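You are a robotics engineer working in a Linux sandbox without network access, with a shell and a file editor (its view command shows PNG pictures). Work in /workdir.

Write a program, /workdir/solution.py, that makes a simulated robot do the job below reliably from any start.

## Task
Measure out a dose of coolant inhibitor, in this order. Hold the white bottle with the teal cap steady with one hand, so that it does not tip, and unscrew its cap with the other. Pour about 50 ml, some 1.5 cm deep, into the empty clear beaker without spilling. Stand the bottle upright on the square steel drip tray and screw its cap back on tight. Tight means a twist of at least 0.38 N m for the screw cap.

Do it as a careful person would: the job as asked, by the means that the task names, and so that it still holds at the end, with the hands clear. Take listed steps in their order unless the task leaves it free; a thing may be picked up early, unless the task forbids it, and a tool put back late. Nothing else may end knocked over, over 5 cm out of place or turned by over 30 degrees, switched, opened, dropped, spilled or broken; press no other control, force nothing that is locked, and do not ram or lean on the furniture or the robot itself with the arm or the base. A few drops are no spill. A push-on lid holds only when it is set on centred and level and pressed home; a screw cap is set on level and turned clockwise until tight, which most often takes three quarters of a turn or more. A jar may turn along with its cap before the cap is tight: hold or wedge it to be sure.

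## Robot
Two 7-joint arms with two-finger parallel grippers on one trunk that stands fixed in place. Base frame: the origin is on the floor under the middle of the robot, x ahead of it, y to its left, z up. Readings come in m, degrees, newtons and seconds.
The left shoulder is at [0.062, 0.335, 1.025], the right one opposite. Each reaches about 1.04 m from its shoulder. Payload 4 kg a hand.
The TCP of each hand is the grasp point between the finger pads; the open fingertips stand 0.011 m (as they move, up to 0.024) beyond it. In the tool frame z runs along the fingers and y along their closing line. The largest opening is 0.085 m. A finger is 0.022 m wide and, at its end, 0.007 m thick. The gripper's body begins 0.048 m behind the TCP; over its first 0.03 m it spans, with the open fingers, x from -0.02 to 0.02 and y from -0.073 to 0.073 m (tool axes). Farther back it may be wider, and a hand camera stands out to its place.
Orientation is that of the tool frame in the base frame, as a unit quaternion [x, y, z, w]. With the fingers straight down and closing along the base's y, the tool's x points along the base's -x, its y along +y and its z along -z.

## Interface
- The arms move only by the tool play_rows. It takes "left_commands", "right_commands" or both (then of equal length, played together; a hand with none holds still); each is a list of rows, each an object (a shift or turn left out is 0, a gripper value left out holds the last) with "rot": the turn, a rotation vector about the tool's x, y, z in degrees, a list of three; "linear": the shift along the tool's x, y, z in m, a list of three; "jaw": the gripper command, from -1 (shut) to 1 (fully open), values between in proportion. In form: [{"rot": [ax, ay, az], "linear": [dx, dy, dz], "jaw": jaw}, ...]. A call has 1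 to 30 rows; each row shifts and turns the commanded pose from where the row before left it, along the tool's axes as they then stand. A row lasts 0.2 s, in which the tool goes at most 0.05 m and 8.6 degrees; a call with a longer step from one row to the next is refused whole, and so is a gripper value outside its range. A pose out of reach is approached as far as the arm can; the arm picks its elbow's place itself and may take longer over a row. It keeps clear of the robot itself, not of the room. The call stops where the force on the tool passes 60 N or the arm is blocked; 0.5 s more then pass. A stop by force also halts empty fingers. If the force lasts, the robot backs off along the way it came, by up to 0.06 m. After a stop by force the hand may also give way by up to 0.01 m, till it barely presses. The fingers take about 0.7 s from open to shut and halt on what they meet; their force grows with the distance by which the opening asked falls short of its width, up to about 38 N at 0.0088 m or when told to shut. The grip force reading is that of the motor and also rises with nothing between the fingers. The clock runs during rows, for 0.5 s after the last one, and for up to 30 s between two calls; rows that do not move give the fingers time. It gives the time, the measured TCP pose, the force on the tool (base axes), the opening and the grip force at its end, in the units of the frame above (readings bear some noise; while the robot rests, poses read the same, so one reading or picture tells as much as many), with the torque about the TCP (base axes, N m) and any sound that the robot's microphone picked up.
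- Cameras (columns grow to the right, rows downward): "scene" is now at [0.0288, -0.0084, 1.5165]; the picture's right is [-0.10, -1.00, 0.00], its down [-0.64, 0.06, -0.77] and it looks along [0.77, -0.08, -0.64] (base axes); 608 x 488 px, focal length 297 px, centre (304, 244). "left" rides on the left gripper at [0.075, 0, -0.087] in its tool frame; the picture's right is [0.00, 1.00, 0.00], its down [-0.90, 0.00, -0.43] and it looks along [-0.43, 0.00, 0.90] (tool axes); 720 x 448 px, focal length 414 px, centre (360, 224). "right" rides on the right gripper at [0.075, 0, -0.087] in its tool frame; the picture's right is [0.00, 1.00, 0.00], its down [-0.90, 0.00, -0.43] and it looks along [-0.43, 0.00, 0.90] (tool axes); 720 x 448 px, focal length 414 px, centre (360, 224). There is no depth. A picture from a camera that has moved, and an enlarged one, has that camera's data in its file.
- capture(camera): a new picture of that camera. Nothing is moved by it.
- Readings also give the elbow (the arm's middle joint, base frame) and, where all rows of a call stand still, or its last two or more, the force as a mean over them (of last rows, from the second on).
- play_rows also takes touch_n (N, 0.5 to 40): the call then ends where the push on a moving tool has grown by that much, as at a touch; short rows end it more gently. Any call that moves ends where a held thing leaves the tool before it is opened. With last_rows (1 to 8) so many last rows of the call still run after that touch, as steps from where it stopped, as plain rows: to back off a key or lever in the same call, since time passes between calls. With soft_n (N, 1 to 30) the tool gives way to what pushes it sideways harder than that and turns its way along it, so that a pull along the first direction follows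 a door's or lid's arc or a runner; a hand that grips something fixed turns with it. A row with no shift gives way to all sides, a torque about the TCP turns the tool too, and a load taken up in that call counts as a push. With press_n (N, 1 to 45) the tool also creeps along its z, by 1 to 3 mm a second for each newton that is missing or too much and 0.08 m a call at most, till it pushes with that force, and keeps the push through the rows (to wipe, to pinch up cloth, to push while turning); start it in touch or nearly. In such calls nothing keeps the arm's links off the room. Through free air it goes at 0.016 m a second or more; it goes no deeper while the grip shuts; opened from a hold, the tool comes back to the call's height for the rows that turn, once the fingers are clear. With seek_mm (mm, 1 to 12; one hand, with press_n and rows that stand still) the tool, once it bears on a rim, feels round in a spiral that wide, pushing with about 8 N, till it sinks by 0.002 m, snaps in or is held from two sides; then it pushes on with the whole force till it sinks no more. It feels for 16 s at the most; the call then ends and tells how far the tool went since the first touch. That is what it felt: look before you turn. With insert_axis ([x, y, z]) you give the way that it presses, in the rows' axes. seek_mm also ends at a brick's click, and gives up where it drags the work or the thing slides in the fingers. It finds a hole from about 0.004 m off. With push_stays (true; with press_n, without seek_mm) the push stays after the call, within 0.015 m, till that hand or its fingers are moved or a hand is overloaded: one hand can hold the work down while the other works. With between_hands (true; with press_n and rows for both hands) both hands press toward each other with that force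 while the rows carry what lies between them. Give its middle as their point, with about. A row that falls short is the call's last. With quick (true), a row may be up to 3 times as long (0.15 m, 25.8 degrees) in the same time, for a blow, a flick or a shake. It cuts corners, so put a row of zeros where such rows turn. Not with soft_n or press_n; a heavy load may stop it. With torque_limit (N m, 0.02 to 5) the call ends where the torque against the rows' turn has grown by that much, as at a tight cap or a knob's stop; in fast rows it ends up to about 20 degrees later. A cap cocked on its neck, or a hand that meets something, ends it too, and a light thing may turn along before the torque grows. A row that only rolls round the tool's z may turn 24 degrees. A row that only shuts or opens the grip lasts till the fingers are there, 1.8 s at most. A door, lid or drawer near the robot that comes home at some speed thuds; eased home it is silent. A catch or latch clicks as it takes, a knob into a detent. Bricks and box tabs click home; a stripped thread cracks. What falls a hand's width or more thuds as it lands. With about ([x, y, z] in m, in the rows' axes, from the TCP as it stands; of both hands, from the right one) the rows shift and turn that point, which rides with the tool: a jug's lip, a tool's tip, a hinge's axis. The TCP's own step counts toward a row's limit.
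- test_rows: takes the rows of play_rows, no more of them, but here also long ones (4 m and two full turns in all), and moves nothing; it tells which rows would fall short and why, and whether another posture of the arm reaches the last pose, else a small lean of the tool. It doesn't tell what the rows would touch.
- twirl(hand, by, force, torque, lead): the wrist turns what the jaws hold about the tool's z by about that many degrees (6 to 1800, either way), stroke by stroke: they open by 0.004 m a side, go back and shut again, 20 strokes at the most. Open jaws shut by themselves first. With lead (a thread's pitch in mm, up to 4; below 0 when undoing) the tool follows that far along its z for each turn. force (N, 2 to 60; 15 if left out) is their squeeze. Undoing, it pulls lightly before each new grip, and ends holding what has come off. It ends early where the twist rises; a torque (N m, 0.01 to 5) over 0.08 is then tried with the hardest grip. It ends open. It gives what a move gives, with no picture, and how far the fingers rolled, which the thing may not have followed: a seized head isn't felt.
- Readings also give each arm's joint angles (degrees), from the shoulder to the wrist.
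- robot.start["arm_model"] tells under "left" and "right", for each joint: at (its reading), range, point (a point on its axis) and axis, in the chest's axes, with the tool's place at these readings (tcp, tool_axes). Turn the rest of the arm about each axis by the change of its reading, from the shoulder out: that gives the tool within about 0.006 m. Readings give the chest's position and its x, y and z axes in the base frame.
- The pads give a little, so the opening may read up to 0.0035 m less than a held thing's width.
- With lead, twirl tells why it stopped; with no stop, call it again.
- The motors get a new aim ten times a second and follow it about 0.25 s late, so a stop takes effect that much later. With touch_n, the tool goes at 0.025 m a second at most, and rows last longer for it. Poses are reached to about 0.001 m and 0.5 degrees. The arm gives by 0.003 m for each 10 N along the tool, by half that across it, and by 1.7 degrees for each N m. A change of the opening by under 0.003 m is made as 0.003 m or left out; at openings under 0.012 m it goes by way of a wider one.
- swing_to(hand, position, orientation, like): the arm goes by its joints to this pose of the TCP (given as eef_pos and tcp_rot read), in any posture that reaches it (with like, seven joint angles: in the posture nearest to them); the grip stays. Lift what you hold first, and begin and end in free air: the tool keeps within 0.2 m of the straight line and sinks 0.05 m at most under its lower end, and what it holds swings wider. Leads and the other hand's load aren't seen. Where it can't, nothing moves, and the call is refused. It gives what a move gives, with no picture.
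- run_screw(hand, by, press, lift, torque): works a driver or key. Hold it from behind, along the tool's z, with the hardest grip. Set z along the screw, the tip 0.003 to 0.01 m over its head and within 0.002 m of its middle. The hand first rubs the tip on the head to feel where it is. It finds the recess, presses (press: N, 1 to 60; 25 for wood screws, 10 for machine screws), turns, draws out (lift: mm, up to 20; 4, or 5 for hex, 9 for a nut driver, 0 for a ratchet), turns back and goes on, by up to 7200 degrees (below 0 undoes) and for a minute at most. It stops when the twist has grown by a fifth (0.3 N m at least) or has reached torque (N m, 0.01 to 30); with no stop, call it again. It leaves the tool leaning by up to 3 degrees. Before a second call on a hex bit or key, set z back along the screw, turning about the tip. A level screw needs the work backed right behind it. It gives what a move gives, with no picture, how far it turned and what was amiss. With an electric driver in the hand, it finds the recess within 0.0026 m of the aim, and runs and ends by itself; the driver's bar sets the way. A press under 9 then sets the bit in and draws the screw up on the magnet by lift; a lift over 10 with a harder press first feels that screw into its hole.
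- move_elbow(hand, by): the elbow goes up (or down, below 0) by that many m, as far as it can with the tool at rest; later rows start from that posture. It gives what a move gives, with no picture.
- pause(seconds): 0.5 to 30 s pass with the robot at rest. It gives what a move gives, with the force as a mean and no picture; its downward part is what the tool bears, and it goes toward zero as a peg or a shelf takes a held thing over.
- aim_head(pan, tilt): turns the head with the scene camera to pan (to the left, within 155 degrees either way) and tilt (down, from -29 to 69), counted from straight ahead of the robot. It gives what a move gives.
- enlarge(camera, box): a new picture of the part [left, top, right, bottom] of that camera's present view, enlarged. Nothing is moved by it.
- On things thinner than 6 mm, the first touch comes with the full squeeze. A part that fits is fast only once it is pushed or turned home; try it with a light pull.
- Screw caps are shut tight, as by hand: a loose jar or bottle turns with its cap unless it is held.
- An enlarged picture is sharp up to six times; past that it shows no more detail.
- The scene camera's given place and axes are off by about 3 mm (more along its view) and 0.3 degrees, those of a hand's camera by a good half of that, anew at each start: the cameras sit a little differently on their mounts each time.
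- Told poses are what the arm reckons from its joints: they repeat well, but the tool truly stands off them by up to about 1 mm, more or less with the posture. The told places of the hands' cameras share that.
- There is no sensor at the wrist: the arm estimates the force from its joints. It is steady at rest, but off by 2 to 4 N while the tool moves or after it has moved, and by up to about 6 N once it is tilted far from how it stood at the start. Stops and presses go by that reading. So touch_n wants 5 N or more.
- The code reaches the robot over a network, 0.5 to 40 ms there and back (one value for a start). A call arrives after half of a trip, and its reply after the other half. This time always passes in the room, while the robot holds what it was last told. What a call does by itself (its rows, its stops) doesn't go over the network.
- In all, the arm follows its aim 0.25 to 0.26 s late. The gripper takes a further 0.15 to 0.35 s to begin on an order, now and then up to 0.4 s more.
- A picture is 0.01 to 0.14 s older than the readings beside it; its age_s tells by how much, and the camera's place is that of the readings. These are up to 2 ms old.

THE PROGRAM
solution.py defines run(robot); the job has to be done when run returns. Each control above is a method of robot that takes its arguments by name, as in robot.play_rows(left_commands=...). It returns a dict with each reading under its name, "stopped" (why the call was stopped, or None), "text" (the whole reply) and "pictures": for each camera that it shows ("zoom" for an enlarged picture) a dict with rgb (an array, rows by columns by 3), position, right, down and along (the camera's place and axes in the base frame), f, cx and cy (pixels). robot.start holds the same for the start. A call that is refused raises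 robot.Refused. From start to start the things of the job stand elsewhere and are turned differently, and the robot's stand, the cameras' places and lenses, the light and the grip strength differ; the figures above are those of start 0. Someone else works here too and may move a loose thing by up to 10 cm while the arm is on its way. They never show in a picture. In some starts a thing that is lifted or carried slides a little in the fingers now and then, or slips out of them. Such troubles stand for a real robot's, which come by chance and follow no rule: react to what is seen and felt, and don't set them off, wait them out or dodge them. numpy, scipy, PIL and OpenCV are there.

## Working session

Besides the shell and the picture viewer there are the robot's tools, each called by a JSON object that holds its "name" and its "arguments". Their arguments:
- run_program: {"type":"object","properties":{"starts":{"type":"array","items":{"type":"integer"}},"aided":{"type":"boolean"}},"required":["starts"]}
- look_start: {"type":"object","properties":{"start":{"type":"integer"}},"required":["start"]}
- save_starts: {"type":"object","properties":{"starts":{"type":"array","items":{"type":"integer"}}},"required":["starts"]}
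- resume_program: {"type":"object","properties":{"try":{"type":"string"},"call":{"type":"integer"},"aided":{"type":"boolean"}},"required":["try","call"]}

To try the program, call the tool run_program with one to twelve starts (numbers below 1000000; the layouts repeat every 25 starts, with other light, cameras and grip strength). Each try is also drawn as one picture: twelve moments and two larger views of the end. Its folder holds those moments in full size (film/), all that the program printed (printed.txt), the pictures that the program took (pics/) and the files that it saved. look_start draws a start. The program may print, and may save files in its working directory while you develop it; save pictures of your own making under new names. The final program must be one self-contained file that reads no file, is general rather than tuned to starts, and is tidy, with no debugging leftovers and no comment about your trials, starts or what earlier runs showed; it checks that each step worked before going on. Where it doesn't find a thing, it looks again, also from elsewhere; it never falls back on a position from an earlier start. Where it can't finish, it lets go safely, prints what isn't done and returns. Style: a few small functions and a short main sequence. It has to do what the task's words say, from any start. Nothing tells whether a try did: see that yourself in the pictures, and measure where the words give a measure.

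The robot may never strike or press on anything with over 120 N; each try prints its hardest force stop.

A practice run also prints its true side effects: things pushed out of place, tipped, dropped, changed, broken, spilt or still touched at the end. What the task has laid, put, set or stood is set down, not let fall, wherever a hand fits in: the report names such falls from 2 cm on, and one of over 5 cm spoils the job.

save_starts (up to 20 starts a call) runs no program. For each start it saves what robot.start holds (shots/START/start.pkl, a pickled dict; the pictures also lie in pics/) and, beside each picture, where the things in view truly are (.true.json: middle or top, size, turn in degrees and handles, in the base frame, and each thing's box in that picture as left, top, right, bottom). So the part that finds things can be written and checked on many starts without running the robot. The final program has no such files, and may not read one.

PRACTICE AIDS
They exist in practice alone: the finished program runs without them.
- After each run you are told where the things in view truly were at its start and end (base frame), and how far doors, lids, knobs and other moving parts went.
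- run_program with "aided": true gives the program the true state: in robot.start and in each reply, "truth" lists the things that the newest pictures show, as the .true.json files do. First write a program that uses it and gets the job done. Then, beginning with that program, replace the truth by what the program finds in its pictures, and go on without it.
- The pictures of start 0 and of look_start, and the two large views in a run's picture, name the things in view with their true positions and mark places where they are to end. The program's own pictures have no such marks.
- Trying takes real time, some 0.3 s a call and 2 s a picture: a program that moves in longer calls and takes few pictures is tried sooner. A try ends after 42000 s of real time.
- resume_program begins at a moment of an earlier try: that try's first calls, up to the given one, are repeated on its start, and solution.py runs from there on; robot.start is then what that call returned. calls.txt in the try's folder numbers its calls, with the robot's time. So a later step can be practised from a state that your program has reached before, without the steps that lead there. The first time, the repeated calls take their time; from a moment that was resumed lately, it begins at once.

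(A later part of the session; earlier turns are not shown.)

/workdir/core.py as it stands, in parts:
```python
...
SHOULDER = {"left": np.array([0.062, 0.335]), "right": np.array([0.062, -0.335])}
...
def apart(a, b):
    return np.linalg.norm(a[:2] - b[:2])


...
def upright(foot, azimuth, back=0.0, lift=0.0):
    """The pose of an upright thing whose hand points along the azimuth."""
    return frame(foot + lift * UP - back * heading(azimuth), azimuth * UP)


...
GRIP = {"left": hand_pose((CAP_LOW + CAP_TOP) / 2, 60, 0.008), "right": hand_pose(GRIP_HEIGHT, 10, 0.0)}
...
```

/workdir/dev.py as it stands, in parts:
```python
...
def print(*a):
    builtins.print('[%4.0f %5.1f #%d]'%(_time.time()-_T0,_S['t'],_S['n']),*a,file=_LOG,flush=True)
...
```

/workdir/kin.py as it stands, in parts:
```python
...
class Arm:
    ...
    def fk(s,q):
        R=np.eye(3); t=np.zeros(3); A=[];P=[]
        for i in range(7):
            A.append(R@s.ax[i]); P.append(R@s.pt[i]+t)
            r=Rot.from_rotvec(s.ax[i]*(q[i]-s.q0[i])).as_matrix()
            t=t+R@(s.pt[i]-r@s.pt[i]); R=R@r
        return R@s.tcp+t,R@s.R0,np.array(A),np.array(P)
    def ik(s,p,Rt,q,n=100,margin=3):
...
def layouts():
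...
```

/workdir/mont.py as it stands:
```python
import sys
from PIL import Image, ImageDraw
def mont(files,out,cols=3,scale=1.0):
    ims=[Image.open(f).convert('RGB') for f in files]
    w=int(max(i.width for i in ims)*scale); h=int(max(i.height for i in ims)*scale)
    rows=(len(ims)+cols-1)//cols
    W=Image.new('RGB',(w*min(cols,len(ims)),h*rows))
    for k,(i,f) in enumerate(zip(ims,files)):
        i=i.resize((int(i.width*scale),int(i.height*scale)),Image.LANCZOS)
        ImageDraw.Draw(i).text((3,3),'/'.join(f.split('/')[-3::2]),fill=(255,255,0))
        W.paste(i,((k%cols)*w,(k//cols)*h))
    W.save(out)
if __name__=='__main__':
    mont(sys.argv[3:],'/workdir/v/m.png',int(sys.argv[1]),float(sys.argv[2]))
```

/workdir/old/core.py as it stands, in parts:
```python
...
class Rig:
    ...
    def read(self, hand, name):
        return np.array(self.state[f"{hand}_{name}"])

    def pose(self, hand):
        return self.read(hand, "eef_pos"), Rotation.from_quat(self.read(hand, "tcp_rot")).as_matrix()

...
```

```bash
cd /workdir && cat core.py; cat dev.py; cat mk.sh
```

```text
"""Measure out a dose of inhibitor: the right hand holds and pours the bottle, the left works its cap."""
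import cv2
import numpy as np
from scipy.ndimage import distance_transform_edt, map_coordinates
from scipy.spatial.transform import Rotation

UP = np.array([0.0, 0.0, 1.0])
SHOULDER = {"left": np.array([0.062, 0.335]), "right": np.array([0.062, -0.335])}

# The bench and the things on it (m); heights count from a thing's foot, the cap's from the bottle's.
BENCH = 0.86
BODY_R, BAND_LOW, BAND_HIGH, BODY_TOP = 0.034, 0.035, 0.1042, 0.125
NECK_R, NECK_BORE, NECK_LOW, NECK_TOP = 0.020, 0.018, 0.150, 0.170
CAP_R, CAP_LOW, CAP_TOP, THREAD_PITCH, LOOSE_RISE = 0.0235, 0.157, 0.173, 0.004, 0.003
BEAKER_R, BEAKER_BORE, BEAKER_FLOOR, BEAKER_H = 0.0335, 0.032, 0.005, 0.095
TRAY_HALF, TRAY_FLOOR, TRAY_RIM = 0.10, 0.007, 0.018

DOSE_DEPTH, LEAST_DEPTH, READY_TILT = 0.015, 0.013, 40
FIRM_TORQUE, LEAST_TORQUE = 0.8, 0.5
GRIP_HEIGHT, CARRY_LIFT, CAP_LIFT = 0.065, 0.15, 0.035
OPEN = {"left": 0.6, "right": 1.0}


class Unfinished(Exception):
    """A step that could not be done."""


# ---------------------------------------------------------------- poses: 4 x 4 matrices in the base frame

def heading(azimuth):
    return np.array([np.cos(np.radians(azimuth)), np.sin(np.radians(azimuth)), 0.0])


def bearing(vector):
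    return np.degrees(np.arctan2(vector[1], vector[0]))


def apart(a, b):
    return np.linalg.norm(a[:2] - b[:2])


def frame(position=(0, 0, 0), turn=(0, 0, 0)):
    pose = np.eye(4)
    pose[:3, :3], pose[:3, 3] = Rotation.from_rotvec(turn, degrees=True).as_matrix(), position
    return pose


def upright(foot, azimuth, back=0.0, lift=0.0):
    """The pose of an upright thing whose hand points along the azimuth."""
    return frame(foot + lift * UP - back * heading(azimuth), azimuth * UP)


def hand_pose(height, pitch, depth):
    """A hand pitched down, its camera on top, with a thing's axis this deep beyond the TCP."""
    return frame(height * UP, (0, 90 + pitch, 0)) @ frame((0, 0, -depth), (0, 0, 180))


GRIP = {"left": hand_pose((CAP_LOW + CAP_TOP) / 2, 60, 0.008), "right": hand_pose(GRIP_HEIGHT, 10, 0.0)}
REST = {"left": (upright(np.array([0.45, 0.52, 1.03]), -10), [10, 0, 45, 90, -15, 72, 35]),
        "right": (upright(np.array([0.58, -0.56, 1.085]), 10), [-75, 35, -45, 120, 45, -35, -10])}


class Rig:
    """The robot. A hand is moved by giving poses for the thing that it holds, or is to hold."""

    def __init__(self, robot):
        self.robot, self.state = robot, robot.start
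        self.head = robot.start["pictures"]["scene"]
        self.grip = dict(GRIP)
        self.left_camera_error = np.zeros(3)
        self.fresh_grip_look = np.eye(4)
        self.places = {}

    def call(self, control, **arguments):
        reply = getattr(self.robot, control)(**arguments)
        if "left_eef_pos" in reply:
            self.state = reply
        return reply

    def tool(self, hand):
        turn = Rotation.from_quat(self.state[f"{hand}_tcp_rot"]).as_rotvec(degrees=True)
        return frame(self.state[f"{hand}_eef_pos"], turn)

    def held(self, hand):
        return self.tool(hand) @ np.linalg.inv(self.grip[hand])

    def place(self, hand):
        """The foot and the azimuth of the thing in the hand."""
        pose = self.held(hand)
        return pose[:3, 3], bearing(pose[:3, 0])

    def holds(self, hand, radius):
        return abs(self.state[f"{hand}_gripper_width"] - 2 * radius) < 0.005

    def rows(self, hand, poses, step, degrees, start=None):
        tool, rows = self.tool(hand) if start is None else start @ self.grip[hand], []
        for pose in poses:
            change = np.linalg.inv(tool) @ pose @ self.grip[hand]
            shift, turn = change[:3, 3], Rotation.from_matrix(change[:3, :3]).as_rotvec(degrees=True)
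            count = int(np.ceil(max(np.linalg.norm(shift) / step, np.linalg.norm(turn) / degrees, 1)))
            for done in range(count):
                linear = shift @ frame(turn=turn * done / count)[:3, :3] / count
                rows.append({"rot": (turn / count).tolist(), "linear": linear.tolist()})
            tool = tool @ change
        return rows

    def move(self, hand, poses, step=0.03, degrees=8.0, start=None, **options):
        """Go through the poses; tell why the hand was stopped, or None."""
        rows = self.rows(hand, poses, step, degrees, start)
        for first in range(0, len(rows), 30):
            stopped = self.call("play_rows", **{f"{hand}_commands": rows[first:first + 30]}, **options)["stopped"]
            if stopped:
                return stopped
        return None

    def go(self, hand, poses, **options):
        """A move that has to arrive."""
        stopped = self.move(hand, poses, **options)
        if stopped or np.linalg.norm((self.tool(hand) - poses[-1] @ self.grip[hand])[:3, 3]) > 0.01:
            raise Unfinished(f"the {hand} hand did not arrive ({stopped or 'out of reach'})")

    def reaches(self, hand, poses):
        rows = self.rows(hand, poses, 0.4, 45)
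        return "fall short" not in self.call("test_rows", **{f"{hand}_commands": rows})["text"]

    def shut(self, hand):
        self.call("play_rows", **{f"{hand}_commands": [{"jaw": -1.0}]})

    def release(self, hand):
        self.call("play_rows", **{f"{hand}_commands": [{"jaw": OPEN[hand]}]})
        self.grip[hand] = GRIP[hand]

    def swing_to_rest(self, hand):
        pose, joints = REST[hand]
        tool = pose @ GRIP[hand]
        self.call("swing_to", hand=hand, position=tool[:3, 3].tolist(), like=joints,
                  orientation=Rotation.from_matrix(tool[:3, :3]).as_quat().tolist())

    def picture(self, camera):
        picture = self.call("capture", camera=camera)["pictures"][camera]
        error = self.tool("left")[:3, :3] @ self.left_camera_error if camera == "left" else 0.0
        return {**picture, "position": picture["position"] - error}

    def close_up(self, point, radius):
        """An enlarged head picture of what lies within the radius round a point."""
        size = np.array(self.head["rgb"].shape[1::-1])
        half = radius * self.head["f"] / ((point - self.head["position"]) @ self.head["along"]) * size / size[1]
        middle = np.clip(project(self.head, point), half, size - half)
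        box = [int(v) for v in np.r_[middle - half, middle + half]]
        return self.call("enlarge", camera="scene", box=box)["pictures"]["zoom"]


# ======== dev logging
import builtins, time as _time, json as _json, traceback as _tb
_LOG=open('log.txt','w'); _T0=_time.time(); TRUTH={}; _S={'t':0,'n':0,'rig':None}
NAMES={'inhibitor bottle':'bottle','screw cap':'cap','clean beaker':'beaker','drip tray':'tray'}
def print(*a):
    builtins.print('[%4.0f %5.1f #%d]'%(_time.time()-_T0,_S['t'],_S['n']),*a,file=_LOG,flush=True)
def mm(v,k=1): return np.round(np.asarray(v,float)*1e3,k).tolist()
def _note(r):
    for t in r.get('truth',[]) or []:
        if 'centre' in t and t['name'] in NAMES:
            n=NAMES[t['name']]
            if n in('beaker','tray') and n in TRUTH and apart(np.array(t['centre']),np.array(TRUTH[n]['centre']))>0.003: print('   MOVED',n,TRUTH[n]['centre'],t['centre'],t['tilt'])
            TRUTH[n]=t
def foot_of(n):
    t=TRUTH[n]; return np.array([t['centre'][0],t['centre'][1],t['foot_top_z'][0]])
_call=Rig.call
def _logged(self,control,**k):
    _S['rig']=self; _S['n']+=1
    r=_call(self,control,**k); _note(r); _S['t']=r.get('time_s',_S['t'])
    extra=[(a,r[a]) for a in r if any(w in a for w in ('sound','reach','short','heard','microphone'))]
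    if r.get('stopped') or (extra and control!='test_rows'): print('   !',control,str(r.get('stopped'))[:110],extra)
    if control=='test_rows' and 'fall short' in r['text']: print('   (no reach)',r['text'][:0])
    if r.get('pictures') and r.get('truth'):
        with open('truth.jsonl','a') as f:
            f.write(_json.dumps({'n':_S['n'],'cam':list(r['pictures'])[0],'truth':[t for t in r['truth'] if t['name'] in NAMES]})+'\n')
    return r
Rig.call=_logged
def hand(h):
    L=_S['rig'].state; f,a=_S['rig'].place(h)
    return '%s %s az%.1f F%s T%s w%.4f q%s'%(h[0],mm(f),a,L[h+'_force'],L[h+'_torque'],L[h+'_gripper_width'],np.round(L[h+'_joint angles']).astype(int).tolist())
def capstate():
    if 'cap' not in TRUTH or 'bottle' not in TRUTH: return ''
    c,b=TRUTH['cap'],TRUTH['bottle']
    return 'cap-b %s yaw %s/%s tilt %s/%s bz %s'%(mm(np.subtract(c['centre'],b['centre'])-[0,0,.08],0),c['yaw'],b['yaw'],c['tilt'],b['tilt'],b['foot_top_z'][0])
def wrap(name,after):
    f=globals()[name]
    def g(*a,**k):
        try: r=f(*a,**k)
        except Exception as e:
            print(name,'RAISED',repr(e)); raise
        s=after(r,*a,**k)
        if s is not None: print(name,s)
        return r
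    globals()[name]=g; return g
def _err(n,dz=0):
    def f(r,pic,near,span):
        _S['q']=r[1]
        if (r[1]<0.25 and span>0.2) or span<0.004: return None
        e=mm(r[0]-foot_of(n)+[0,0,dz]) if n in TRUTH else ''
        return '%s q%.2f moved %s err %s'%(mm(r[0],0),r[1],mm(r[0]-near) if span<0.2 else '',e)
    return f
for _n in ('bottle','beaker','tray'): FITS[_n]=(wrap('fit_'+_n,_err(_n)),FITS[_n][1])
wrap('fit_cap',_err('cap',0.157)); wrap('fit_neck',_err('bottle'))
wrap('fit_held_bottle',lambda r,p,pose,**k:'q%.2f'%r[1] if r[1]<0.65 else None)
def _g(r,rig):
    M=GRIP['right']@np.linalg.inv(rig.grip['right']); c=(rig.held('right')@[0,0,.085,1])[:3]
    e=c-TRUTH['bottle']['centre'] if 'bottle' in TRUTH else np.zeros(3)
    new=abs(r-_S.get('slide',0))>0.0015 or r==np.inf; _S['slide']=r if new else _S.get('slide',0)
    return '%.1f slide %s lean %.1f tilt %.0f'%(r*1e3,mm(M[:3,3]),np.degrees(M[0,2]),np.degrees(np.arccos(rig.held('right')[2,2])))+' err %s'%mm(e) if new else None
wrap('follow_slide',_g)
wrap('way_in',lambda r,*a,**k:r); wrap('stroke_ends',lambda r,*a:np.round(r))
wrap('close_in',lambda r,*a:'%s %s'%(r,hand('right'))); wrap('lower',lambda r,rig,h,foot,az:'%s dz %s'%(h,mm(rig.place(h)[0][2]-foot[2])))
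wrap('sight_cap',lambda r,rig,*a:'%s camerr %s'%(mm(r),mm(rig.left_camera_error)))
wrap('line_up',lambda r,rig:'az %s %s'%(r[1],hand('right')))
def _tw(r,rig,*a,**k):
    s=hand('left')+' | R F%s T%s'%(rig.state['right_force'],rig.state['right_torque'])
    if TRUTH and PEEK: rig.picture('left'); s+='\n          '+capstate()
    return s
wrap('twist',_tw); wrap('seat_cap',_tw)
_DD=[]
wrap('liquid_depth',lambda r,*a:_DD.append(round(r*1e3,1)))
def _ga(r,rig,*a):
    s='%.1f wet %s tilt %.1f q%.2f %s'%(r[0]*1e3,r[1],np.degrees(np.arccos(rig.held('right')[2,2])),_S['q'],list(map(float,_DD))); _DD.clear(); return s
wrap('gauge',_ga)
def _fc(r,rig,neck,az):
    s='%s %s'%(r,mm(rig.place('left')[0]-neck-LOOSE_RISE*UP))
    if TRUTH and PEEK: rig.picture('left'); s+=' '+capstate()
    return s
wrap('feel_cap_on',_fc)
wrap('level_cap',lambda r,rig,*a:'lean now %.1f'%np.degrees((GRIP['left']@np.linalg.inv(rig.grip['left']))[0,2]))
wrap('pull_cap',lambda r,*a:r)
PEEK=True
def _step(name,f):
    def g(rig):
        print('==',name)
        try: return f(rig)
        except Unfinished: raise
        except Exception: print(_tb.format_exc()); raise
    return name,g
#!/bin/bash
cd /workdir; cat core.py see.py job.py dev.py "$@" > solution.py; echo 'STEPS=[_step(*s) for s in STEPS]' >> solution.py; python -m py_compile solution.py
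```

```bash
cd /workdir && cat see.py
```

```text
# ---------------------------------------------------------------- seeing: outlines fitted to pictures

def project(picture, points):
    ray = points - picture["position"]
    depth = np.maximum(ray @ picture["along"], 1e-3)
    return np.stack([picture["cx"] + picture["f"] * (ray @ picture["right"]) / depth,
                     picture["cy"] + picture["f"] * (ray @ picture["down"]) / depth], axis=-1)


def colours(picture):
    return np.log(picture["rgb"] + np.float32(12)).transpose(2, 0, 1)


def whiteness(picture):
    return colours(picture).min(axis=0)


def tealness(picture):
    red, green, blue = colours(picture)
    return np.minimum(green, blue) - red


def colourfulness(picture):
    return np.ptp(colours(picture), axis=0)


def yellowness(picture):
    red, green, blue = colours(picture)
    return (red + green) / 2 - blue


def sample(image, pixels):
    """The image's values at rows of pixels; NaN outside the picture."""
    return map_coordinates(image, [pixels[..., 1] - 0.5, pixels[..., 0] - 0.5], order=1, cval=np.nan)


class View:
    """One shade of a picture, probed across outlines at a given scale (m)."""

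    def __init__(self, picture, shade, near, scale):
        self.picture = picture
        self.gap = max(scale * picture["f"] / np.linalg.norm(near - picture["position"]), 1.2)
        self.image = cv2.GaussianBlur(shade(picture), (0, 0), 0.55 * self.gap)

    def at(self, points):
        return sample(self.image, project(self.picture, points))

    def across(self, curves, gaps):
        """The shade beside the curves, so many gaps to their left as they run in the picture."""
        pixels = project(self.picture, curves)
        left = np.gradient(pixels, axis=-2)[..., ::-1] * [1, -1]
        left *= self.gap / (np.linalg.norm(left, axis=-1, keepdims=True) + 1e-9)
        return [sample(self.image, pixels + g * left) for g in gaps]

    def steps(self, curves, full):
        """How much higher the shade is on the curves' left, point by point, as a share of a full step."""
        left, right = self.across(curves, (1, -1))
        return np.tanh((left - right) / full)

    def edge(self, curves, full):
        return np.nan_to_num(self.steps(curves, full)).mean(axis=-1)

    def ridge(self, curves, full):
        left, middle, right = self.across(curves, (2, 0, -2))
        return np.nan_to_num(np.tanh((middle - np.maximum(left, right)) / full)).mean(axis=-1)


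class Round:
    """Trial poses of a round thing; angles round its axis count from the side that faces the camera."""

    def __init__(self, picture, feet, axes=UP):
        self.feet, self.axes = feet[:, None], np.broadcast_to(axes, feet.shape)[:, None]
        sight = picture["position"] - self.feet
        self.eye_height = (sight * self.axes).sum(axis=-1)
        front = sight - self.eye_height[..., None] * self.axes
        self.eye_distance = np.linalg.norm(front, axis=-1) + 1e-12
        self.front = front / self.eye_distance[..., None]
        self.side = np.cross(self.axes, self.front)

    def points(self, radius, height, angle):
        radius, height, angle = (np.atleast_1d(v)[..., None] for v in (radius, height, angle))
        return self.feet + height * self.axes + radius * (np.cos(angle) * self.front + np.sin(angle) * self.side)

    def arc(self, radius, height, start=0, end=351, count=40):
        return self.points(radius, height, np.radians(np.linspace(start, end, count)))

    def flanks(self, low, high, count=8):
        """The outline of the wall between two (radius, height), with the thing on its left."""
        radius, height = np.linspace(low, high, count).T
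        slope = (low[0] - high[0]) / (high[1] - low[1])
        angle = np.arccos(np.clip((radius - slope * (self.eye_height - height)) / self.eye_distance, -1, 1))
        return self.points(radius, height, angle), self.points(radius, height, -angle)[:, ::-1]


def best_fit(score, guess, span, scale, finest=0.0006):
    """Search round the guess (all in m), coarse to fine; give the best values and their score."""
    best, span = np.array(guess, float), np.array(span, float)
    while True:
        steps = [np.linspace(-s, s, 2 * int(np.ceil(s / scale)) + 1) for s in span]
        trials = best + np.stack(np.meshgrid(*steps), axis=-1).reshape(-1, len(best))
        scores = score(trials, max(scale, finest))
        best = trials[np.argmax(scores)]
        if scale < 0.3 * finest:
            return best, float(scores.max())
        span, scale = np.minimum(span, scale), scale / 2


def fit_bottle(picture, near, span):
    """A white shoulder over a teal band; from close by the height is fitted too, as the camera's error counts."""
    def score(feet, scale):
        bottle, view = Round(picture, feet), View(picture, whiteness, near + UP * BAND_HIGH, scale)
        shoulder = [*bottle.flanks((BODY_R, BAND_HIGH + 0.003), (BODY_R, BODY_TOP)),
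                    *bottle.flanks((BODY_R, BODY_TOP), (BODY_R - 0.005, BODY_TOP + 0.009))]
        parts = [view.edge(bottle.arc(BODY_R, BAND_HIGH, -50, 50, 20), 1.0),
                 np.mean([view.edge(curve, 0.5) for curve in shoulder], axis=0)]
        if distance > 0.14:
            parts.append(view.edge(bottle.arc(BODY_R, BAND_LOW, 50, -50, 20), 0.7))
        return np.mean(parts, axis=0)
    distance = apart(picture["position"], near)
    close = np.linalg.norm(picture["position"] - near) < 0.4
    best, quality = best_fit(score, near, [span, span, 0.004 * close], 0.004 if close else 0.006)
    return np.array([*best[:2], near[2]]), quality


def fit_beaker(picture, near, span):
    def score(feet, scale):
        view = View(picture, whiteness, near, max(scale, 0.0012))
        return view.ridge(Round(picture, feet).arc(BEAKER_R, BEAKER_H - 0.001), 0.15)
    return best_fit(score, near, [span, span, 0], 0.0035)


def fit_cap(picture, near, span):
    def score(feet, scale):
        view = View(picture, tealness, near + UP * CAP_TOP, scale)
        return view.edge(Round(picture, feet).arc(CAP_R, CAP_TOP), 0.4)
    return best_fit(score, near + LOOSE_RISE * UP, [span, span, 0.012], 0.003, 0.0004)


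def fit_neck(picture, near, span):
    def score(feet, scale):
        view = View(picture, whiteness, near + UP * NECK_TOP, scale)
        return view.edge(Round(picture, feet).arc(NECK_BORE, NECK_TOP, 351, 0), 0.3)
    return best_fit(score, near, [span, span, 0], 0.002)


def fit_tray(picture, near, span):
    """A grey square on the teal bench; the third value searched is its turn, as a length along the rim."""
    def square(trials, half):
        middle = np.c_[trials[:, :2], np.full(len(trials), BENCH + 0.8 * TRAY_RIM)][:, None, None]
        angle = (trials[:, 2:] / TRAY_HALF + np.arange(4) * np.pi / 2)[..., None, None]
        out = np.cos(angle) * heading(0) + np.sin(angle) * heading(90)
        return middle + half * (out + np.linspace(0.75, -0.75, 6)[:, None] * np.cross(UP, out))

    def score(trials, scale):
        view = View(picture, colourfulness, near, scale)
        coloured_inside = view.at(square(trials, 0.6 * TRAY_HALF)[:, :, ::2]) > 0.3
        return view.edge(square(trials, TRAY_HALF), 0.2).mean(axis=1) - coloured_inside.mean(axis=(1, 2))
    best, quality = best_fit(score, [*near[:2], 0], [span, span, TRAY_HALF * np.pi / 4], 0.014, 0.005)
    return np.array([*best[:2], BENCH + TRAY_FLOOR]), quality


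def fit_held_bottle(picture, pose, bare_neck=False):
    """The bottle near this pose, shifted and leant as it can slide between the pads, by what is in view of it."""
    pivot, lever = BODY_TOP - 0.007, 0.02
    profile = [(BODY_R, BAND_HIGH + 0.003), (BODY_R, BODY_TOP)]
    profile += [(NECK_R, NECK_LOW), (NECK_R, NECK_TOP - 0.005)] if bare_neck else [(BODY_R - 0.007, BODY_TOP + 0.0125)]

    def placed(trials):
        lean = trials[:, 3:] / lever
        axes = np.sin(lean) * heading(0) + np.cos(lean) * UP
        return trials[:, :3] + pivot * (UP - axes), axes

    def score(trials, scale):
        feet, axes = (v @ pose[:3, :3].T for v in placed(trials))
        bottle = Round(picture, feet + pose[:3, 3], axes)
        view = View(picture, whiteness, pose[:3, 3] + BAND_HIGH * pose[:3, 2], scale)
        walls = [view.steps(curve, 0.5) for ends in zip(profile, profile[1:]) for curve in bottle.flanks(*ends, 6)]
        steps = np.hstack([view.steps(bottle.arc(BODY_R, BAND_HIGH, -65, 65, 18), 1.0), *walls])
        return np.nansum(steps, axis=1) / np.maximum(np.isfinite(steps).sum(axis=1), 24) - (trials[:, 3] / lever) ** 2
    best, quality = best_fit(score, [0, 0, -0.02, 0], [0.016, 0.002, 0.026, 0.004], 0.002, 0.0003)
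    return frame(placed(best[None])[0][0], (0, np.degrees(best[3] / lever), 0)), quality


WALL_HEIGHTS = np.arange(-0.004, 0.05, 0.0005)


def wall_tint(picture, beaker):
    """The yellowness of the beaker's near wall, a row for each height, on the side away from the hand."""
    wall = np.concatenate([Round(picture, beaker[None]).arc(BEAKER_BORE, h, -60, 15) for h in WALL_HEIGHTS])
    return np.nan_to_num(View(picture, yellowness, beaker, 0.0005).at(wall))


def liquid_depth(tint):
    """From the tint that the wall has gained: the height of the unbroken band between its sharpest edges."""
    profile = np.median(tint, axis=1)
    fall = np.convolve(profile, np.repeat([-1, 1], 4), "same")
    bottom = np.argmin(fall[WALL_HEIGHTS < BEAKER_FLOOR + 0.003])
    unbroken = np.minimum.accumulate(profile[bottom + 2:-6]) > 0.04
    top = bottom + 4 + np.argmax(fall[bottom + 4:-4] * unbroken)
    return WALL_HEIGHTS[top] - WALL_HEIGHTS[bottom] if unbroken[0] else 0.0


def free_spots(picture, near):
    """Places on the bench with bare teal all round them, nearest first."""
    x, y = np.meshgrid(np.arange(0.45, 0.95, 0.01), np.arange(-0.6, 0.6, 0.01))
    grid = np.stack([x, y, np.full_like(x, BENCH)], axis=-1)
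    bare = View(picture, tealness, near, 0.003).at(grid) > 0.25
    return sorted(grid[distance_transform_edt(bare, 0.01) > 0.055], key=lambda spot: apart(spot, near))
```

```bash
cd /workdir && cat kin.py; cat pc.py; for s in 50 52 54 55 56 58 59 60 61 62 63; do echo $s; grep -E "gauge|dose" runs/020_start$s/log.txt | grep -E "wet True|dose" | cut -c1-120; done
```

```text
import numpy as np, pickle, json
from scipy.spatial.transform import Rotation as Rot
S=pickle.load(open('/workdir/shots/0/start.pkl','rb'))
CH=np.array(S['chest position'])
class Arm:
    def __init__(s,hand):
        m=S['arm_model'][hand]
        s.q0=np.radians(m['at']); s.ax=np.array(m['axis']); s.ax/=np.linalg.norm(s.ax,axis=1)[:,None]
        s.pt=np.array(m['point'])+CH; s.tcp=np.array(m['tcp'])+CH; s.R0=np.array(m['tool_axes']).T
        s.rng=np.radians(m['range'])
    def fk(s,q):
        R=np.eye(3); t=np.zeros(3); A=[];P=[]
        for i in range(7):
            A.append(R@s.ax[i]); P.append(R@s.pt[i]+t)
            r=Rot.from_rotvec(s.ax[i]*(q[i]-s.q0[i])).as_matrix()
            t=t+R@(s.pt[i]-r@s.pt[i]); R=R@r
        return R@s.tcp+t,R@s.R0,np.array(A),np.array(P)
    def ik(s,p,Rt,q,n=100,margin=3):
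        q=q.copy(); lo=s.rng[:,0]+np.radians(margin); hi=s.rng[:,1]-np.radians(margin)
        for k in range(n):
            x,R,A,P=s.fk(q)
            e=np.r_[p-x,0.3*Rot.from_matrix(Rt@R.T).as_rotvec()]
            if np.linalg.norm(e)<2e-4: return q,True
            J=np.r_[np.cross(A,x-P).T,0.3*A.T]
            for _ in range(3):
                dq=J.T@np.linalg.solve(J@J.T+1e-4*np.eye(6),e)
                bad=((q<=lo)&(dq<0))|((q>=hi)&(dq>0))
                if not bad.any(): break
                J[:,bad]=0
            dq*=min(1,0.3/np.abs(dq).max())
            q=np.clip(q+dq,lo,hi)
        return q,False
def tool(az,pitch,cam_up=True):
    az,pitch=np.radians([az,pitch])
    z=np.array([np.cos(az)*np.cos(pitch),np.sin(az)*np.cos(pitch),-np.sin(pitch)])
    y=np.array([np.sin(az),-np.cos(az),0.])*(1 if cam_up else -1)
    return np.c_[np.cross(y,z),y,z]
def layouts():
    L=[]
    for i in range(25):
        T={}
        for j in (i,i+25):
          for c in ['scene','left','right']:
            try: th=json.load(open(f'/workdir/shots/{j}/pics/000_{c}.true.json'))['things']
            except FileNotFoundError: continue
            for t in th: T[t['name']]=np.array(t.get('centre',t.get('top')))
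        L.append(T)
    return L
import sys,glob,os
from mont import mont
def pic(d,n):
    F=[f for f in sorted(glob.glob(d+'/pics/*.png')) if not os.path.basename(f).startswith('000')]
    N=[int(l.split()[0]) for l in open(d+'/calls.txt') if l.split()[3] in('capture','enlarge')]
    return min(zip(N,F),key=lambda x:abs(x[0]-n))[1]
if __name__=='__main__':
    fs=[]
    for a in sys.argv[3:]:
        d,ns=a.split(':'); fs+=[pic('runs/'+d,int(n)) for n in ns.split(',')]
    mont(fs,'v/m.png',int(sys.argv[1]),float(sys.argv[2]))
50
[ 218 102.8 #68] == pour the dose
[ 976 174.6 #169] gauge 2.8 wet True tilt 85.4 q0.90 [0.0, 0.0, 6.5, 5.5]
[1108 175.8 #174] gauge 7.2 wet True tilt 86.6 q0.91 [7.0, 11.5, 5.0, 7.5]
[1233 177.0 #179] gauge 11.5 wet True tilt 88.0 q0.90 [9.5, 11.0, 12.5, 12.0]
[1280 177.0 #183] gauge 13.2 wet True tilt 88.0 q0.91 [13.0, 13.0, 13.5, 14.0]
[1430 180.4 #188] gauge 16.5 wet True tilt 40.0 q0.98 [16.5, 16.5, 16.5, 16.5]
[1437 182.9 #189] The dose stands 16.5 mm deep.
52
[ 150  75.7 #46] == pour the dose
[ 750 106.9 #106] gauge 2.8 wet True tilt 85.2 q0.83 [0.0, 0.0, 10.0, 5.5]
[ 894 108.2 #111] gauge 9.3 wet True tilt 87.0 q0.85 [9.0, 7.0, 9.5, 10.0]
[ 962 108.2 #115] gauge 10.2 wet True tilt 87.0 q0.81 [9.5, 12.5, 10.0, 10.5]
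[1025 108.2 #119] gauge 12.5 wet True tilt 87.0 q0.82 [10.0, 12.5, 12.5, 13.0]
[1089 108.2 #123] gauge 14.0 wet True tilt 87.0 q0.85 [14.0, 13.0, 15.0, 14.0]
[1254 113.8 #128] gauge 16.0 wet True tilt 39.9 q0.98 [16.0, 16.0, 16.0, 16.0]
[1260 116.5 #129] The dose stands 16.0 mm deep.
54
[ 153  76.0 #45] == pour the dose
[ 747 103.3 #105] gauge 0.0 wet True tilt 85.3 q0.79 [0.0, 0.0, 0.0, 0.0]
[ 887 104.5 #110] gauge 5.8 wet True tilt 86.7 q0.76 [10.5, 0.0, 5.0, 6.5]
[1025 105.8 #115] gauge 9.0 wet True tilt 87.7 q0.77 [7.0, 9.0, 9.0, 10.0]
[1087 105.8 #119] gauge 9.2 wet True tilt 87.7 q0.78 [9.0, 8.0, 9.5, 11.0]
[1145 105.8 #123] gauge 10.8 wet True tilt 87.7 q0.80 [10.5, 11.0, 10.0, 12.5]
[1201 105.8 #127] gauge 12.0 wet True tilt 87.7 q0.79 [11.5, 12.5, 9.0, 15.0]
[1251 105.8 #131] gauge 10.8 wet True tilt 87.7 q0.77 [9.0, 10.5, 17.0, 11.0]
[1380 108.9 #136] gauge 16.0 wet True tilt 89.4 q0.74 [16.5, 11.0, 16.0, 16.0]
[1493 111.8 #141] gauge 18.0 wet True tilt 40.4 q0.98 [17.5, 18.0, 18.0, 18.0]
[1498 114.4 #142] The dose stands 18.0 mm deep.
55
[ 212  99.3 #67] == pour the dose
[ 890 129.0 #127] gauge 6.7 wet True tilt 85.4 q0.92 [3.0, 0.0, 10.5, 15.5]
[1020 130.2 #132] gauge 6.7 wet True tilt 86.7 q0.92 [7.0, 6.5, 6.5, 10.0]
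[1144 131.4 #137] gauge 12.0 wet True tilt 87.7 q0.91 [12.0, 11.0, 12.0, 14.0]
[1202 131.4 #141] gauge 13.2 wet True tilt 87.7 q0.92 [12.0, 14.0, 12.5, 15.5]
[1361 134.8 #146] gauge 16.5 wet True tilt 40.3 q0.95 [16.5, 17.0, 16.5, 16.5]
[1368 137.3 #147] The dose stands 16.5 mm deep.
56
[ 216  99.2 #67] == pour the dose
[ 728 126.5 #124] gauge 0.0 wet True tilt 83.5 q0.84 [0.0, 0.0, 0.0, 0.0]
[ 860 127.8 #129] gauge 1.0 wet True tilt 84.5 q0.83 [8.0, 0.0, 0.0, 2.0]
[ 996 129.0 #134] gauge 6.0 wet True tilt 85.8 q0.81 [7.5, 6.5, 5.5, 0.0]
[1127 130.2 #139] gauge 9.8 wet True tilt 87.4 q0.76 [8.5, 11.0, 9.0, 10.5]
[1185 130.2 #143] gauge 11.8 wet True tilt 87.4 q0.76 [9.5, 12.0, 11.5, 14.5]
[1236 130.2 #147] gauge 14.8 wet True tilt 87.4 q0.77 [12.0, 13.0, 25.5, 16.5]
[1395 133.9 #152] gauge 15.5 wet True tilt 39.8 q0.96 [16.0, 15.5, 15.5, 15.5]
[1401 136.4 #153] The dose stands 15.5 mm deep.
58
[ 211  99.4 #67] == pour the dose
[ 919 129.5 #135] gauge 0.0 wet True tilt 89.5 q0.79 [0.0, 0.0, 0.0, 0.0]
[1051 130.7 #140] gauge 10.0 wet True tilt 90.4 q0.80 [10.0, 10.0, 11.5, 9.5]
[1181 131.9 #145] gauge 15.2 wet True tilt 92.0 q0.79 [14.0, 14.0, 17.0, 16.5]
[1238 131.9 #149] gauge 16.2 wet True tilt 92.0 q0.76 [16.0, 16.5, 14.0, 18.5]
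[1398 135.7 #154] gauge 19.5 wet True tilt 40.3 q0.96 [19.5, 19.5, 19.5, 19.5]
[1405 138.2 #155] The dose stands 19.5 mm deep.
59
[ 192  91.6 #64] == pour the dose
[ 805 121.9 #124] gauge 0.0 wet True tilt 85.3 q0.93 [0.0, 0.0, 0.0, 0.0]
[ 954 123.2 #129] gauge 5.2 wet True tilt 86.7 q0.95 [3.0, 7.0, 4.5, 6.0]
[1093 124.6 #134] gauge 9.5 wet True tilt 88.2 q0.90 [9.5, 7.5, 10.0, 9.5]
[1160 124.6 #138] gauge 11.2 wet True tilt 88.2 q0.92 [11.0, 11.5, 11.0, 11.5]
[1224 124.6 #142] gauge 11.8 wet True tilt 88.2 q0.91 [9.0, 14.0, 11.0, 12.5]
[1283 124.6 #146] gauge 12.5 wet True tilt 88.2 q0.93 [13.5, 12.5, 12.5, 12.0]
[1340 124.6 #150] gauge 14.8 wet True tilt 88.2 q0.94 [15.0, 14.0, 14.5, 15.0]
[1479 129.9 #155] gauge 16.0 wet True tilt 40.2 q0.96 [16.0, 16.0, 16.0, 16.0]
[1485 132.5 #156] The dose stands 16.0 mm deep.
60
[ 192  92.6 #66] == pour the dose
[ 810 122.5 #126] gauge 0.0 wet True tilt 85.6 q0.86 [0.0, 0.0, 0.0, 0.0]
[ 961 123.9 #131] gauge 7.8 wet True tilt 86.4 q0.89 [6.5, 9.0, 10.0, 6.0]
[1098 125.2 #136] gauge 13.3 wet True tilt 88.0 q0.85 [11.0, 12.0, 16.0, 14.5]
[1159 125.2 #140] gauge 14.2 wet True tilt 88.0 q0.86 [12.5, 14.5, 14.0, 16.0]
[1322 128.7 #145] gauge 17.0 wet True tilt 40.2 q0.96 [17.0, 17.0, 17.0, 17.0]
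[1329 131.2 #146] The dose stands 17.0 mm deep.
61
[ 221 106.4 #68] == pour the dose
[ 945 135.7 #131] gauge 1.5 wet True tilt 87.5 q0.91 [0.0, 0.0, 3.0, 4.5]
[1078 137.0 #136] gauge 6.2 wet True tilt 88.6 q0.91 [12.5, 5.5, 4.5, 7.0]
[1231 138.4 #141] gauge 7.0 wet True tilt 90.0 q0.89 [7.0, 7.0, 11.0, 4.0]
[1355 139.7 #146] gauge 11.8 wet True tilt 91.2 q0.86 [10.5, 10.5, 14.5, 13.0]
[1406 139.7 #150] gauge 13.8 wet True tilt 91.2 q0.86 [13.5, 11.5, 14.0, 14.0]
[1534 143.3 #155] gauge 16.0 wet True tilt 40.2 q0.98 [16.0, 16.0, 16.0, 16.0]
[1541 146.0 #156] The dose stands 16.0 mm deep.
62
[ 194  90.6 #63] == pour the dose
[ 763 120.4 #126] gauge 0.0 wet True tilt 87.1 q0.54 [0.0, 0.0, 0.0, 0.0]
[ 895 121.6 #131] gauge 2.0 wet True tilt 88.9 q0.52 [0.0, 25.0, 0.0, 4.0]
[1026 122.8 #136] gauge 9.2 wet True tilt 89.7 q0.46 [27.5, 8.0, 10.5, 6.0]
[1083 122.8 #140] gauge 10.0 wet True tilt 89.7 q0.48 [10.0, 10.0, 12.0, 9.5]
[1142 122.8 #144] gauge 12.2 wet True tilt 89.7 q0.45 [13.0, 12.0, 11.0, 12.5]
[1201 122.8 #148] gauge 10.8 wet True tilt 89.7 q0.46 [10.0, 12.0, 10.5, 11.0]
[1325 125.4 #153] gauge 14.0 wet True tilt 91.5 q0.51 [13.5, 11.5, 17.5, 14.5]
[1473 128.5 #158] gauge 18.0 wet True tilt 40.1 q0.90 [18.0, 18.0, 18.0, 18.0]
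[1481 131.1 #159] The dose stands 18.0 mm deep.
63
[ 149  74.0 #43] == pour the dose
[ 860 153.8 #143] gauge 0.0 wet True tilt 85.2 q0.66 [0.0, 0.0, 0.0, 0.0]
[1008 155.1 #148] gauge 4.5 wet True tilt 86.7 q0.62 [0.0, 10.0, 3.5, 5.5]
[1146 156.4 #153] gauge 7.8 wet True tilt 87.9 q0.62 [6.0, 7.0, 8.5, 10.0]
[1210 156.4 #157] gauge 10.8 wet True tilt 87.9 q0.64 [9.0, 10.5, 11.5, 11.0]
[1270 156.4 #161] gauge 12.5 wet True tilt 87.9 q0.64 [13.5, 10.5, 11.5, 15.5]
[1322 156.4 #165] gauge 11.8 wet True tilt 87.9 q0.62 [11.0, 12.5, 11.0, 14.0]
[1447 159.1 #170] gauge 14.2 wet True tilt 89.3 q0.62 [15.0, 11.5, 13.5, 16.5]
[1557 162.1 #175] gauge 17.5 wet True tilt 40.2 q0.98 [17.5, 17.5, 18.0, 17.5]
[1563 164.9 #176] The dose stands 17.5 mm deep.
```

```bash
cd /workdir && cat > rc.py <<'E'
from kin import *
exec(open('core.py').read())
A=Arm('left'); print(np.degrees(A.rng).round())
L=layouts()
x,R,ax,P=A.fk(A.q0)
print(P, x)
w=R.T@(P[5]-x); print('wrist in tool',w, R.T@(P[6]-x), R.T@(P[4]-x))
def dist(pose):
    T=pose@GRIP['left']; return np.linalg.norm((T@np.r_[w,1])[:3]-P[1])
def q4(pose,q):
    T=pose@GRIP['left']; q,ok=A.ik(T[:3,3],T[:3,:3],q,margin=0); return np.degrees(q[3]).round(),ok
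foot=np.array([.6605,-.099,.86])
q=np.radians([47, 52, 5, 36, 22, 77, -59])
for name,p in [('twist',upright(foot,12)),('.035',upright(foot,12,0,.035)),('.05',upright(foot,12,0,.05)),('.09',upright(foot,12,0,.09)),('.11',upright(foot,12,0,.11)),('b.035',upright(foot,12,.06,.035)),('b.14',upright(foot,12,.06,.14))]:
    print(name,round(dist(p),3),q4(p,q))
for i,T in enumerate(L):
    t=T.get('drip tray'); b=T.get('inhibitor bottle')
    print(i,b[:2] if b is not None else None, None if b is None else round(apart(b,SHOULDER['left']),2), t[:2] if t is not None else None, None if t is None else round(apart(t,SHOULDER['left']),2), T.get('clean beaker'))
E
python rc.py
```

```text
[[-175.  175.]
 [-126.  126.]
 [-175.  175.]
 [   2.  145.]
 [-175.  175.]
 [-117.  117.]
 [-175.  175.]]
[[0.0598 0.33   0.8964]
 [0.0622 0.3348 1.0248]
 [0.1429 0.3011 1.2162]
 [0.2168 0.2568 1.4083]
 [0.3736 0.1269 1.4533]
 [0.4553 0.0633 1.4758]
 [0.4552 0.063  1.3083]] [0.4553 0.0628 1.1663]
wrist in tool [-9.280000e-05  1.905000e-04 -3.095005e-01] [ 5.7420000e-05  5.7990000e-05 -1.4200023e-01] [ 0.08162031  0.06380483 -0.28708861]
twist 0.7 (np.float64(37.0), True)
.035 0.714 (np.float64(29.0), True)
.05 0.721 (np.float64(24.0), True)
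.09 0.74 (np.float64(2.0), False)
.11 0.75 (np.float64(2.0), False)
b.035 0.688 (np.float64(43.0), True)
b.14 0.742 (np.float64(2.0), False)
0 [ 0.718 -0.195] 0.84 [0.646 0.204] 0.6 [ 0.711 -0.304  0.908]
1 [ 0.669 -0.032] 0.71 [0.682 0.278] 0.62 [ 0.665 -0.196  0.908]
2 [ 0.646 -0.027] 0.69 [0.66  0.339] 0.6 [ 0.702 -0.312  0.908]
3 [ 0.765 -0.038] 0.8 [0.774 0.362] 0.71 [ 0.66  -0.249  0.908]
4 [0.656 0.005] 0.68 [0.74  0.333] 0.68 [ 0.778 -0.108  0.908]
5 [ 0.761 -0.105] 0.83 [0.659 0.185] 0.62 [ 0.71  -0.479  0.908]
6 [ 0.741 -0.204] 0.87 [0.676 0.173] 0.64 [ 0.767 -0.401  0.908]
7 [ 0.66  -0.143] 0.77 [0.707 0.169] 0.67 [ 0.767 -0.024  0.908]
8 [ 0.684 -0.185] 0.81 [0.652 0.088] 0.64 [ 0.582 -0.308  0.908]
9 [0.825 0.032] 0.82 [0.699 0.237] 0.64 [ 0.733 -0.325  0.908]
10 [ 0.758 -0.074] 0.81 [0.709 0.302] 0.65 [ 0.634 -0.321  0.908]
11 [0.813 0.005] 0.82 [0.776 0.387] 0.72 [ 0.789 -0.14   0.908]
12 [ 0.752 -0.122] 0.83 [0.79  0.182] 0.74 [ 0.871 -0.066  0.908]
13 [0.708 0.03 ] 0.71 [0.761 0.27 ] 0.7 [ 0.715 -0.139  0.908]
14 [ 0.718 -0.165] 0.82 [0.769 0.285] 0.71 [ 0.708 -0.384  0.908]
15 [ 0.784 -0.059] 0.82 [0.771 0.3  ] 0.71 [ 0.669 -0.382  0.908]
16 [0.649 0.076] 0.64 None None [ 0.715 -0.207  0.908]
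17 [0.619 0.198] 0.57 [0.673 0.482] 0.63 [ 0.604 -0.262  0.908]
18 [ 0.708 -0.103] 0.78 [0.648 0.206] 0.6 [ 0.712 -0.215  0.908]
19 [ 0.609 -0.022] 0.65 [0.664 0.149] 0.63 [ 0.642 -0.21   0.908]
20 [0.756 0.174] 0.71 [0.642 0.377] 0.58 [0.742 0.004 0.908]
21 [ 0.755 -0.035] 0.79 [0.774 0.295] 0.71 [ 0.687 -0.234  0.908]
22 [ 0.65  -0.198] 0.79 [0.687 0.129] 0.66 [ 0.719 -0.492  0.908]
23 [0.834 0.05 ] 0.82 [0.744 0.37 ] 0.68 [ 0.794 -0.327  0.908]
24 [0.85  0.011] 0.85 [0.747 0.282] 0.69 [ 0.771 -0.364  0.908]
```

```bash
cd /workdir && cat > mv.py <<'E'
import glob,json,re,numpy as np
from kin import layouts
L=layouts()
n=0
for d in sorted(glob.glob('runs/*_start*')):
    try: rows=[json.loads(l) for l in open(d+'/truth.jsonl')]
    except FileNotFoundError: continue
    s=int(d.split('start')[1]); T=L[s%25]; first={}; n+=1
    for r in rows:
        if not isinstance(r,dict): continue
        for t in r.get('truth',[]):
            if 'centre' in t and t['name'] not in first: first[t['name']]=np.array(t['centre'])
    for k,v in first.items():
        if k in T and k in('inhibitor bottle','clean beaker','drip tray') and np.linalg.norm(v[:2]-T[k][:2])>0.004: print(d,k,T[k],v)
print(n)
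E
python mv.py; grep -l MOVED runs/*/log.txt | head; cat dry.py; cat sm.py
```

```text
94
def pour(rig):
    lift_bottle(rig)
    beaker, azimuth = line_up(rig)
    empty = wall_tint(see_beaker(rig, beaker, 0.003)[0], beaker)
    for t in (40,50,60):
        follow_slide(rig); tip(rig,beaker,azimuth,t,t+10); gauge(rig,beaker,empty)
    tip(rig, beaker, azimuth, 70, 0)
STEPS[4]=('dry pour',pour)
import sys,glob,re
def summ(d,full=False):
    L=open(d+'/log.txt').read().split('\n'); o=[]; dep=[]; tw=[]; hi=None
    for l in L:
        m=re.match(r'\[ *(\d+) +([\d.]+) #(\d+)\] (.*)',l)
        if not m:
            if 'Traceback' in l or 'Error' in l: o.append(l)
            continue
        n,t=m.group(3),m.group(4); real=m.group(1)
        if t.startswith('gauge'):
            w=t.split()
            if w[3]=='True' or float(w[1])>0 or float(w[6][1:])<0.4 or full: dep.append('%s@%s:%s%s%s'%(w[5],m.group(2)[-4:],w[1],'' if w[3]=='True' else '-',' '+w[6] if float(w[6][1:])<0.45 else ''))
        elif t.startswith(('feel_cap_on','level_cap','pull_cap False')): o.append('#%s '%n+re.sub(r'yaw \S+ | bz.*','',t))
        elif t.startswith('stroke_ends'): hi=[float(v) for v in re.findall(r'-?\d+',t)]; tw.append('|')
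        elif t.startswith('twist'): a=float(re.search(r'az(-?[\d.]+)',t).group(1)); tw.append('%.0f'%(hi[1]-a))
        elif t.startswith('follow_slide'): o.append('#%s '%n+re.sub(r' err.*','',t)[7:] if not full else t)
        elif t.startswith('lower'): o.append('#%s '%n+t)
        elif t.startswith('line_up'): o.append('az%.0f'%float(t.split()[2]))
        elif any(k in t for k in('RAISED','Trouble','Not done','dose stands','MOVED','close_in False','fit_held')): o.append('#%s '%n+t[:110])
        elif t.strip().startswith('!') and 'as much as was asked' not in t and 'torque grew' not in t and 'it sank' not in t: o.append('#%s '%n+t.strip()[:150])
        elif t.startswith('fit_'):
            q=float(re.search(r'q(-?[\d.]+)',t).group(1)); k=t.split()[0]
            if q<{'fit_cap':.6,'fit_neck':.7,'fit_bottle':.68,'fit_beaker':.6,'fit_tray':.62}[k] and 'moved  err' not in t: o.append('#%s %s q%.2f'%(n,k,q))
    print('==',d[5:],real+'s:','; '.join(o)); print('     strokes',' '.join(tw),' depth',' '.join(dep))
for d in sorted(glob.glob('runs/%s_*'%sys.argv[1]),key=lambda d:int(d.split('start')[1])): summ(d,len(sys.argv)>2)
```

```bash
cd /workdir && python pc.py 4 0.62 020_start50:188 020_start52:128 020_start54:141 020_start55:146 020_start56:152 020_start58:154 020_start59:155 020_start60:145 020_start61:155 020_start62:158 020_start63:175
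```

```text
(no output)
```

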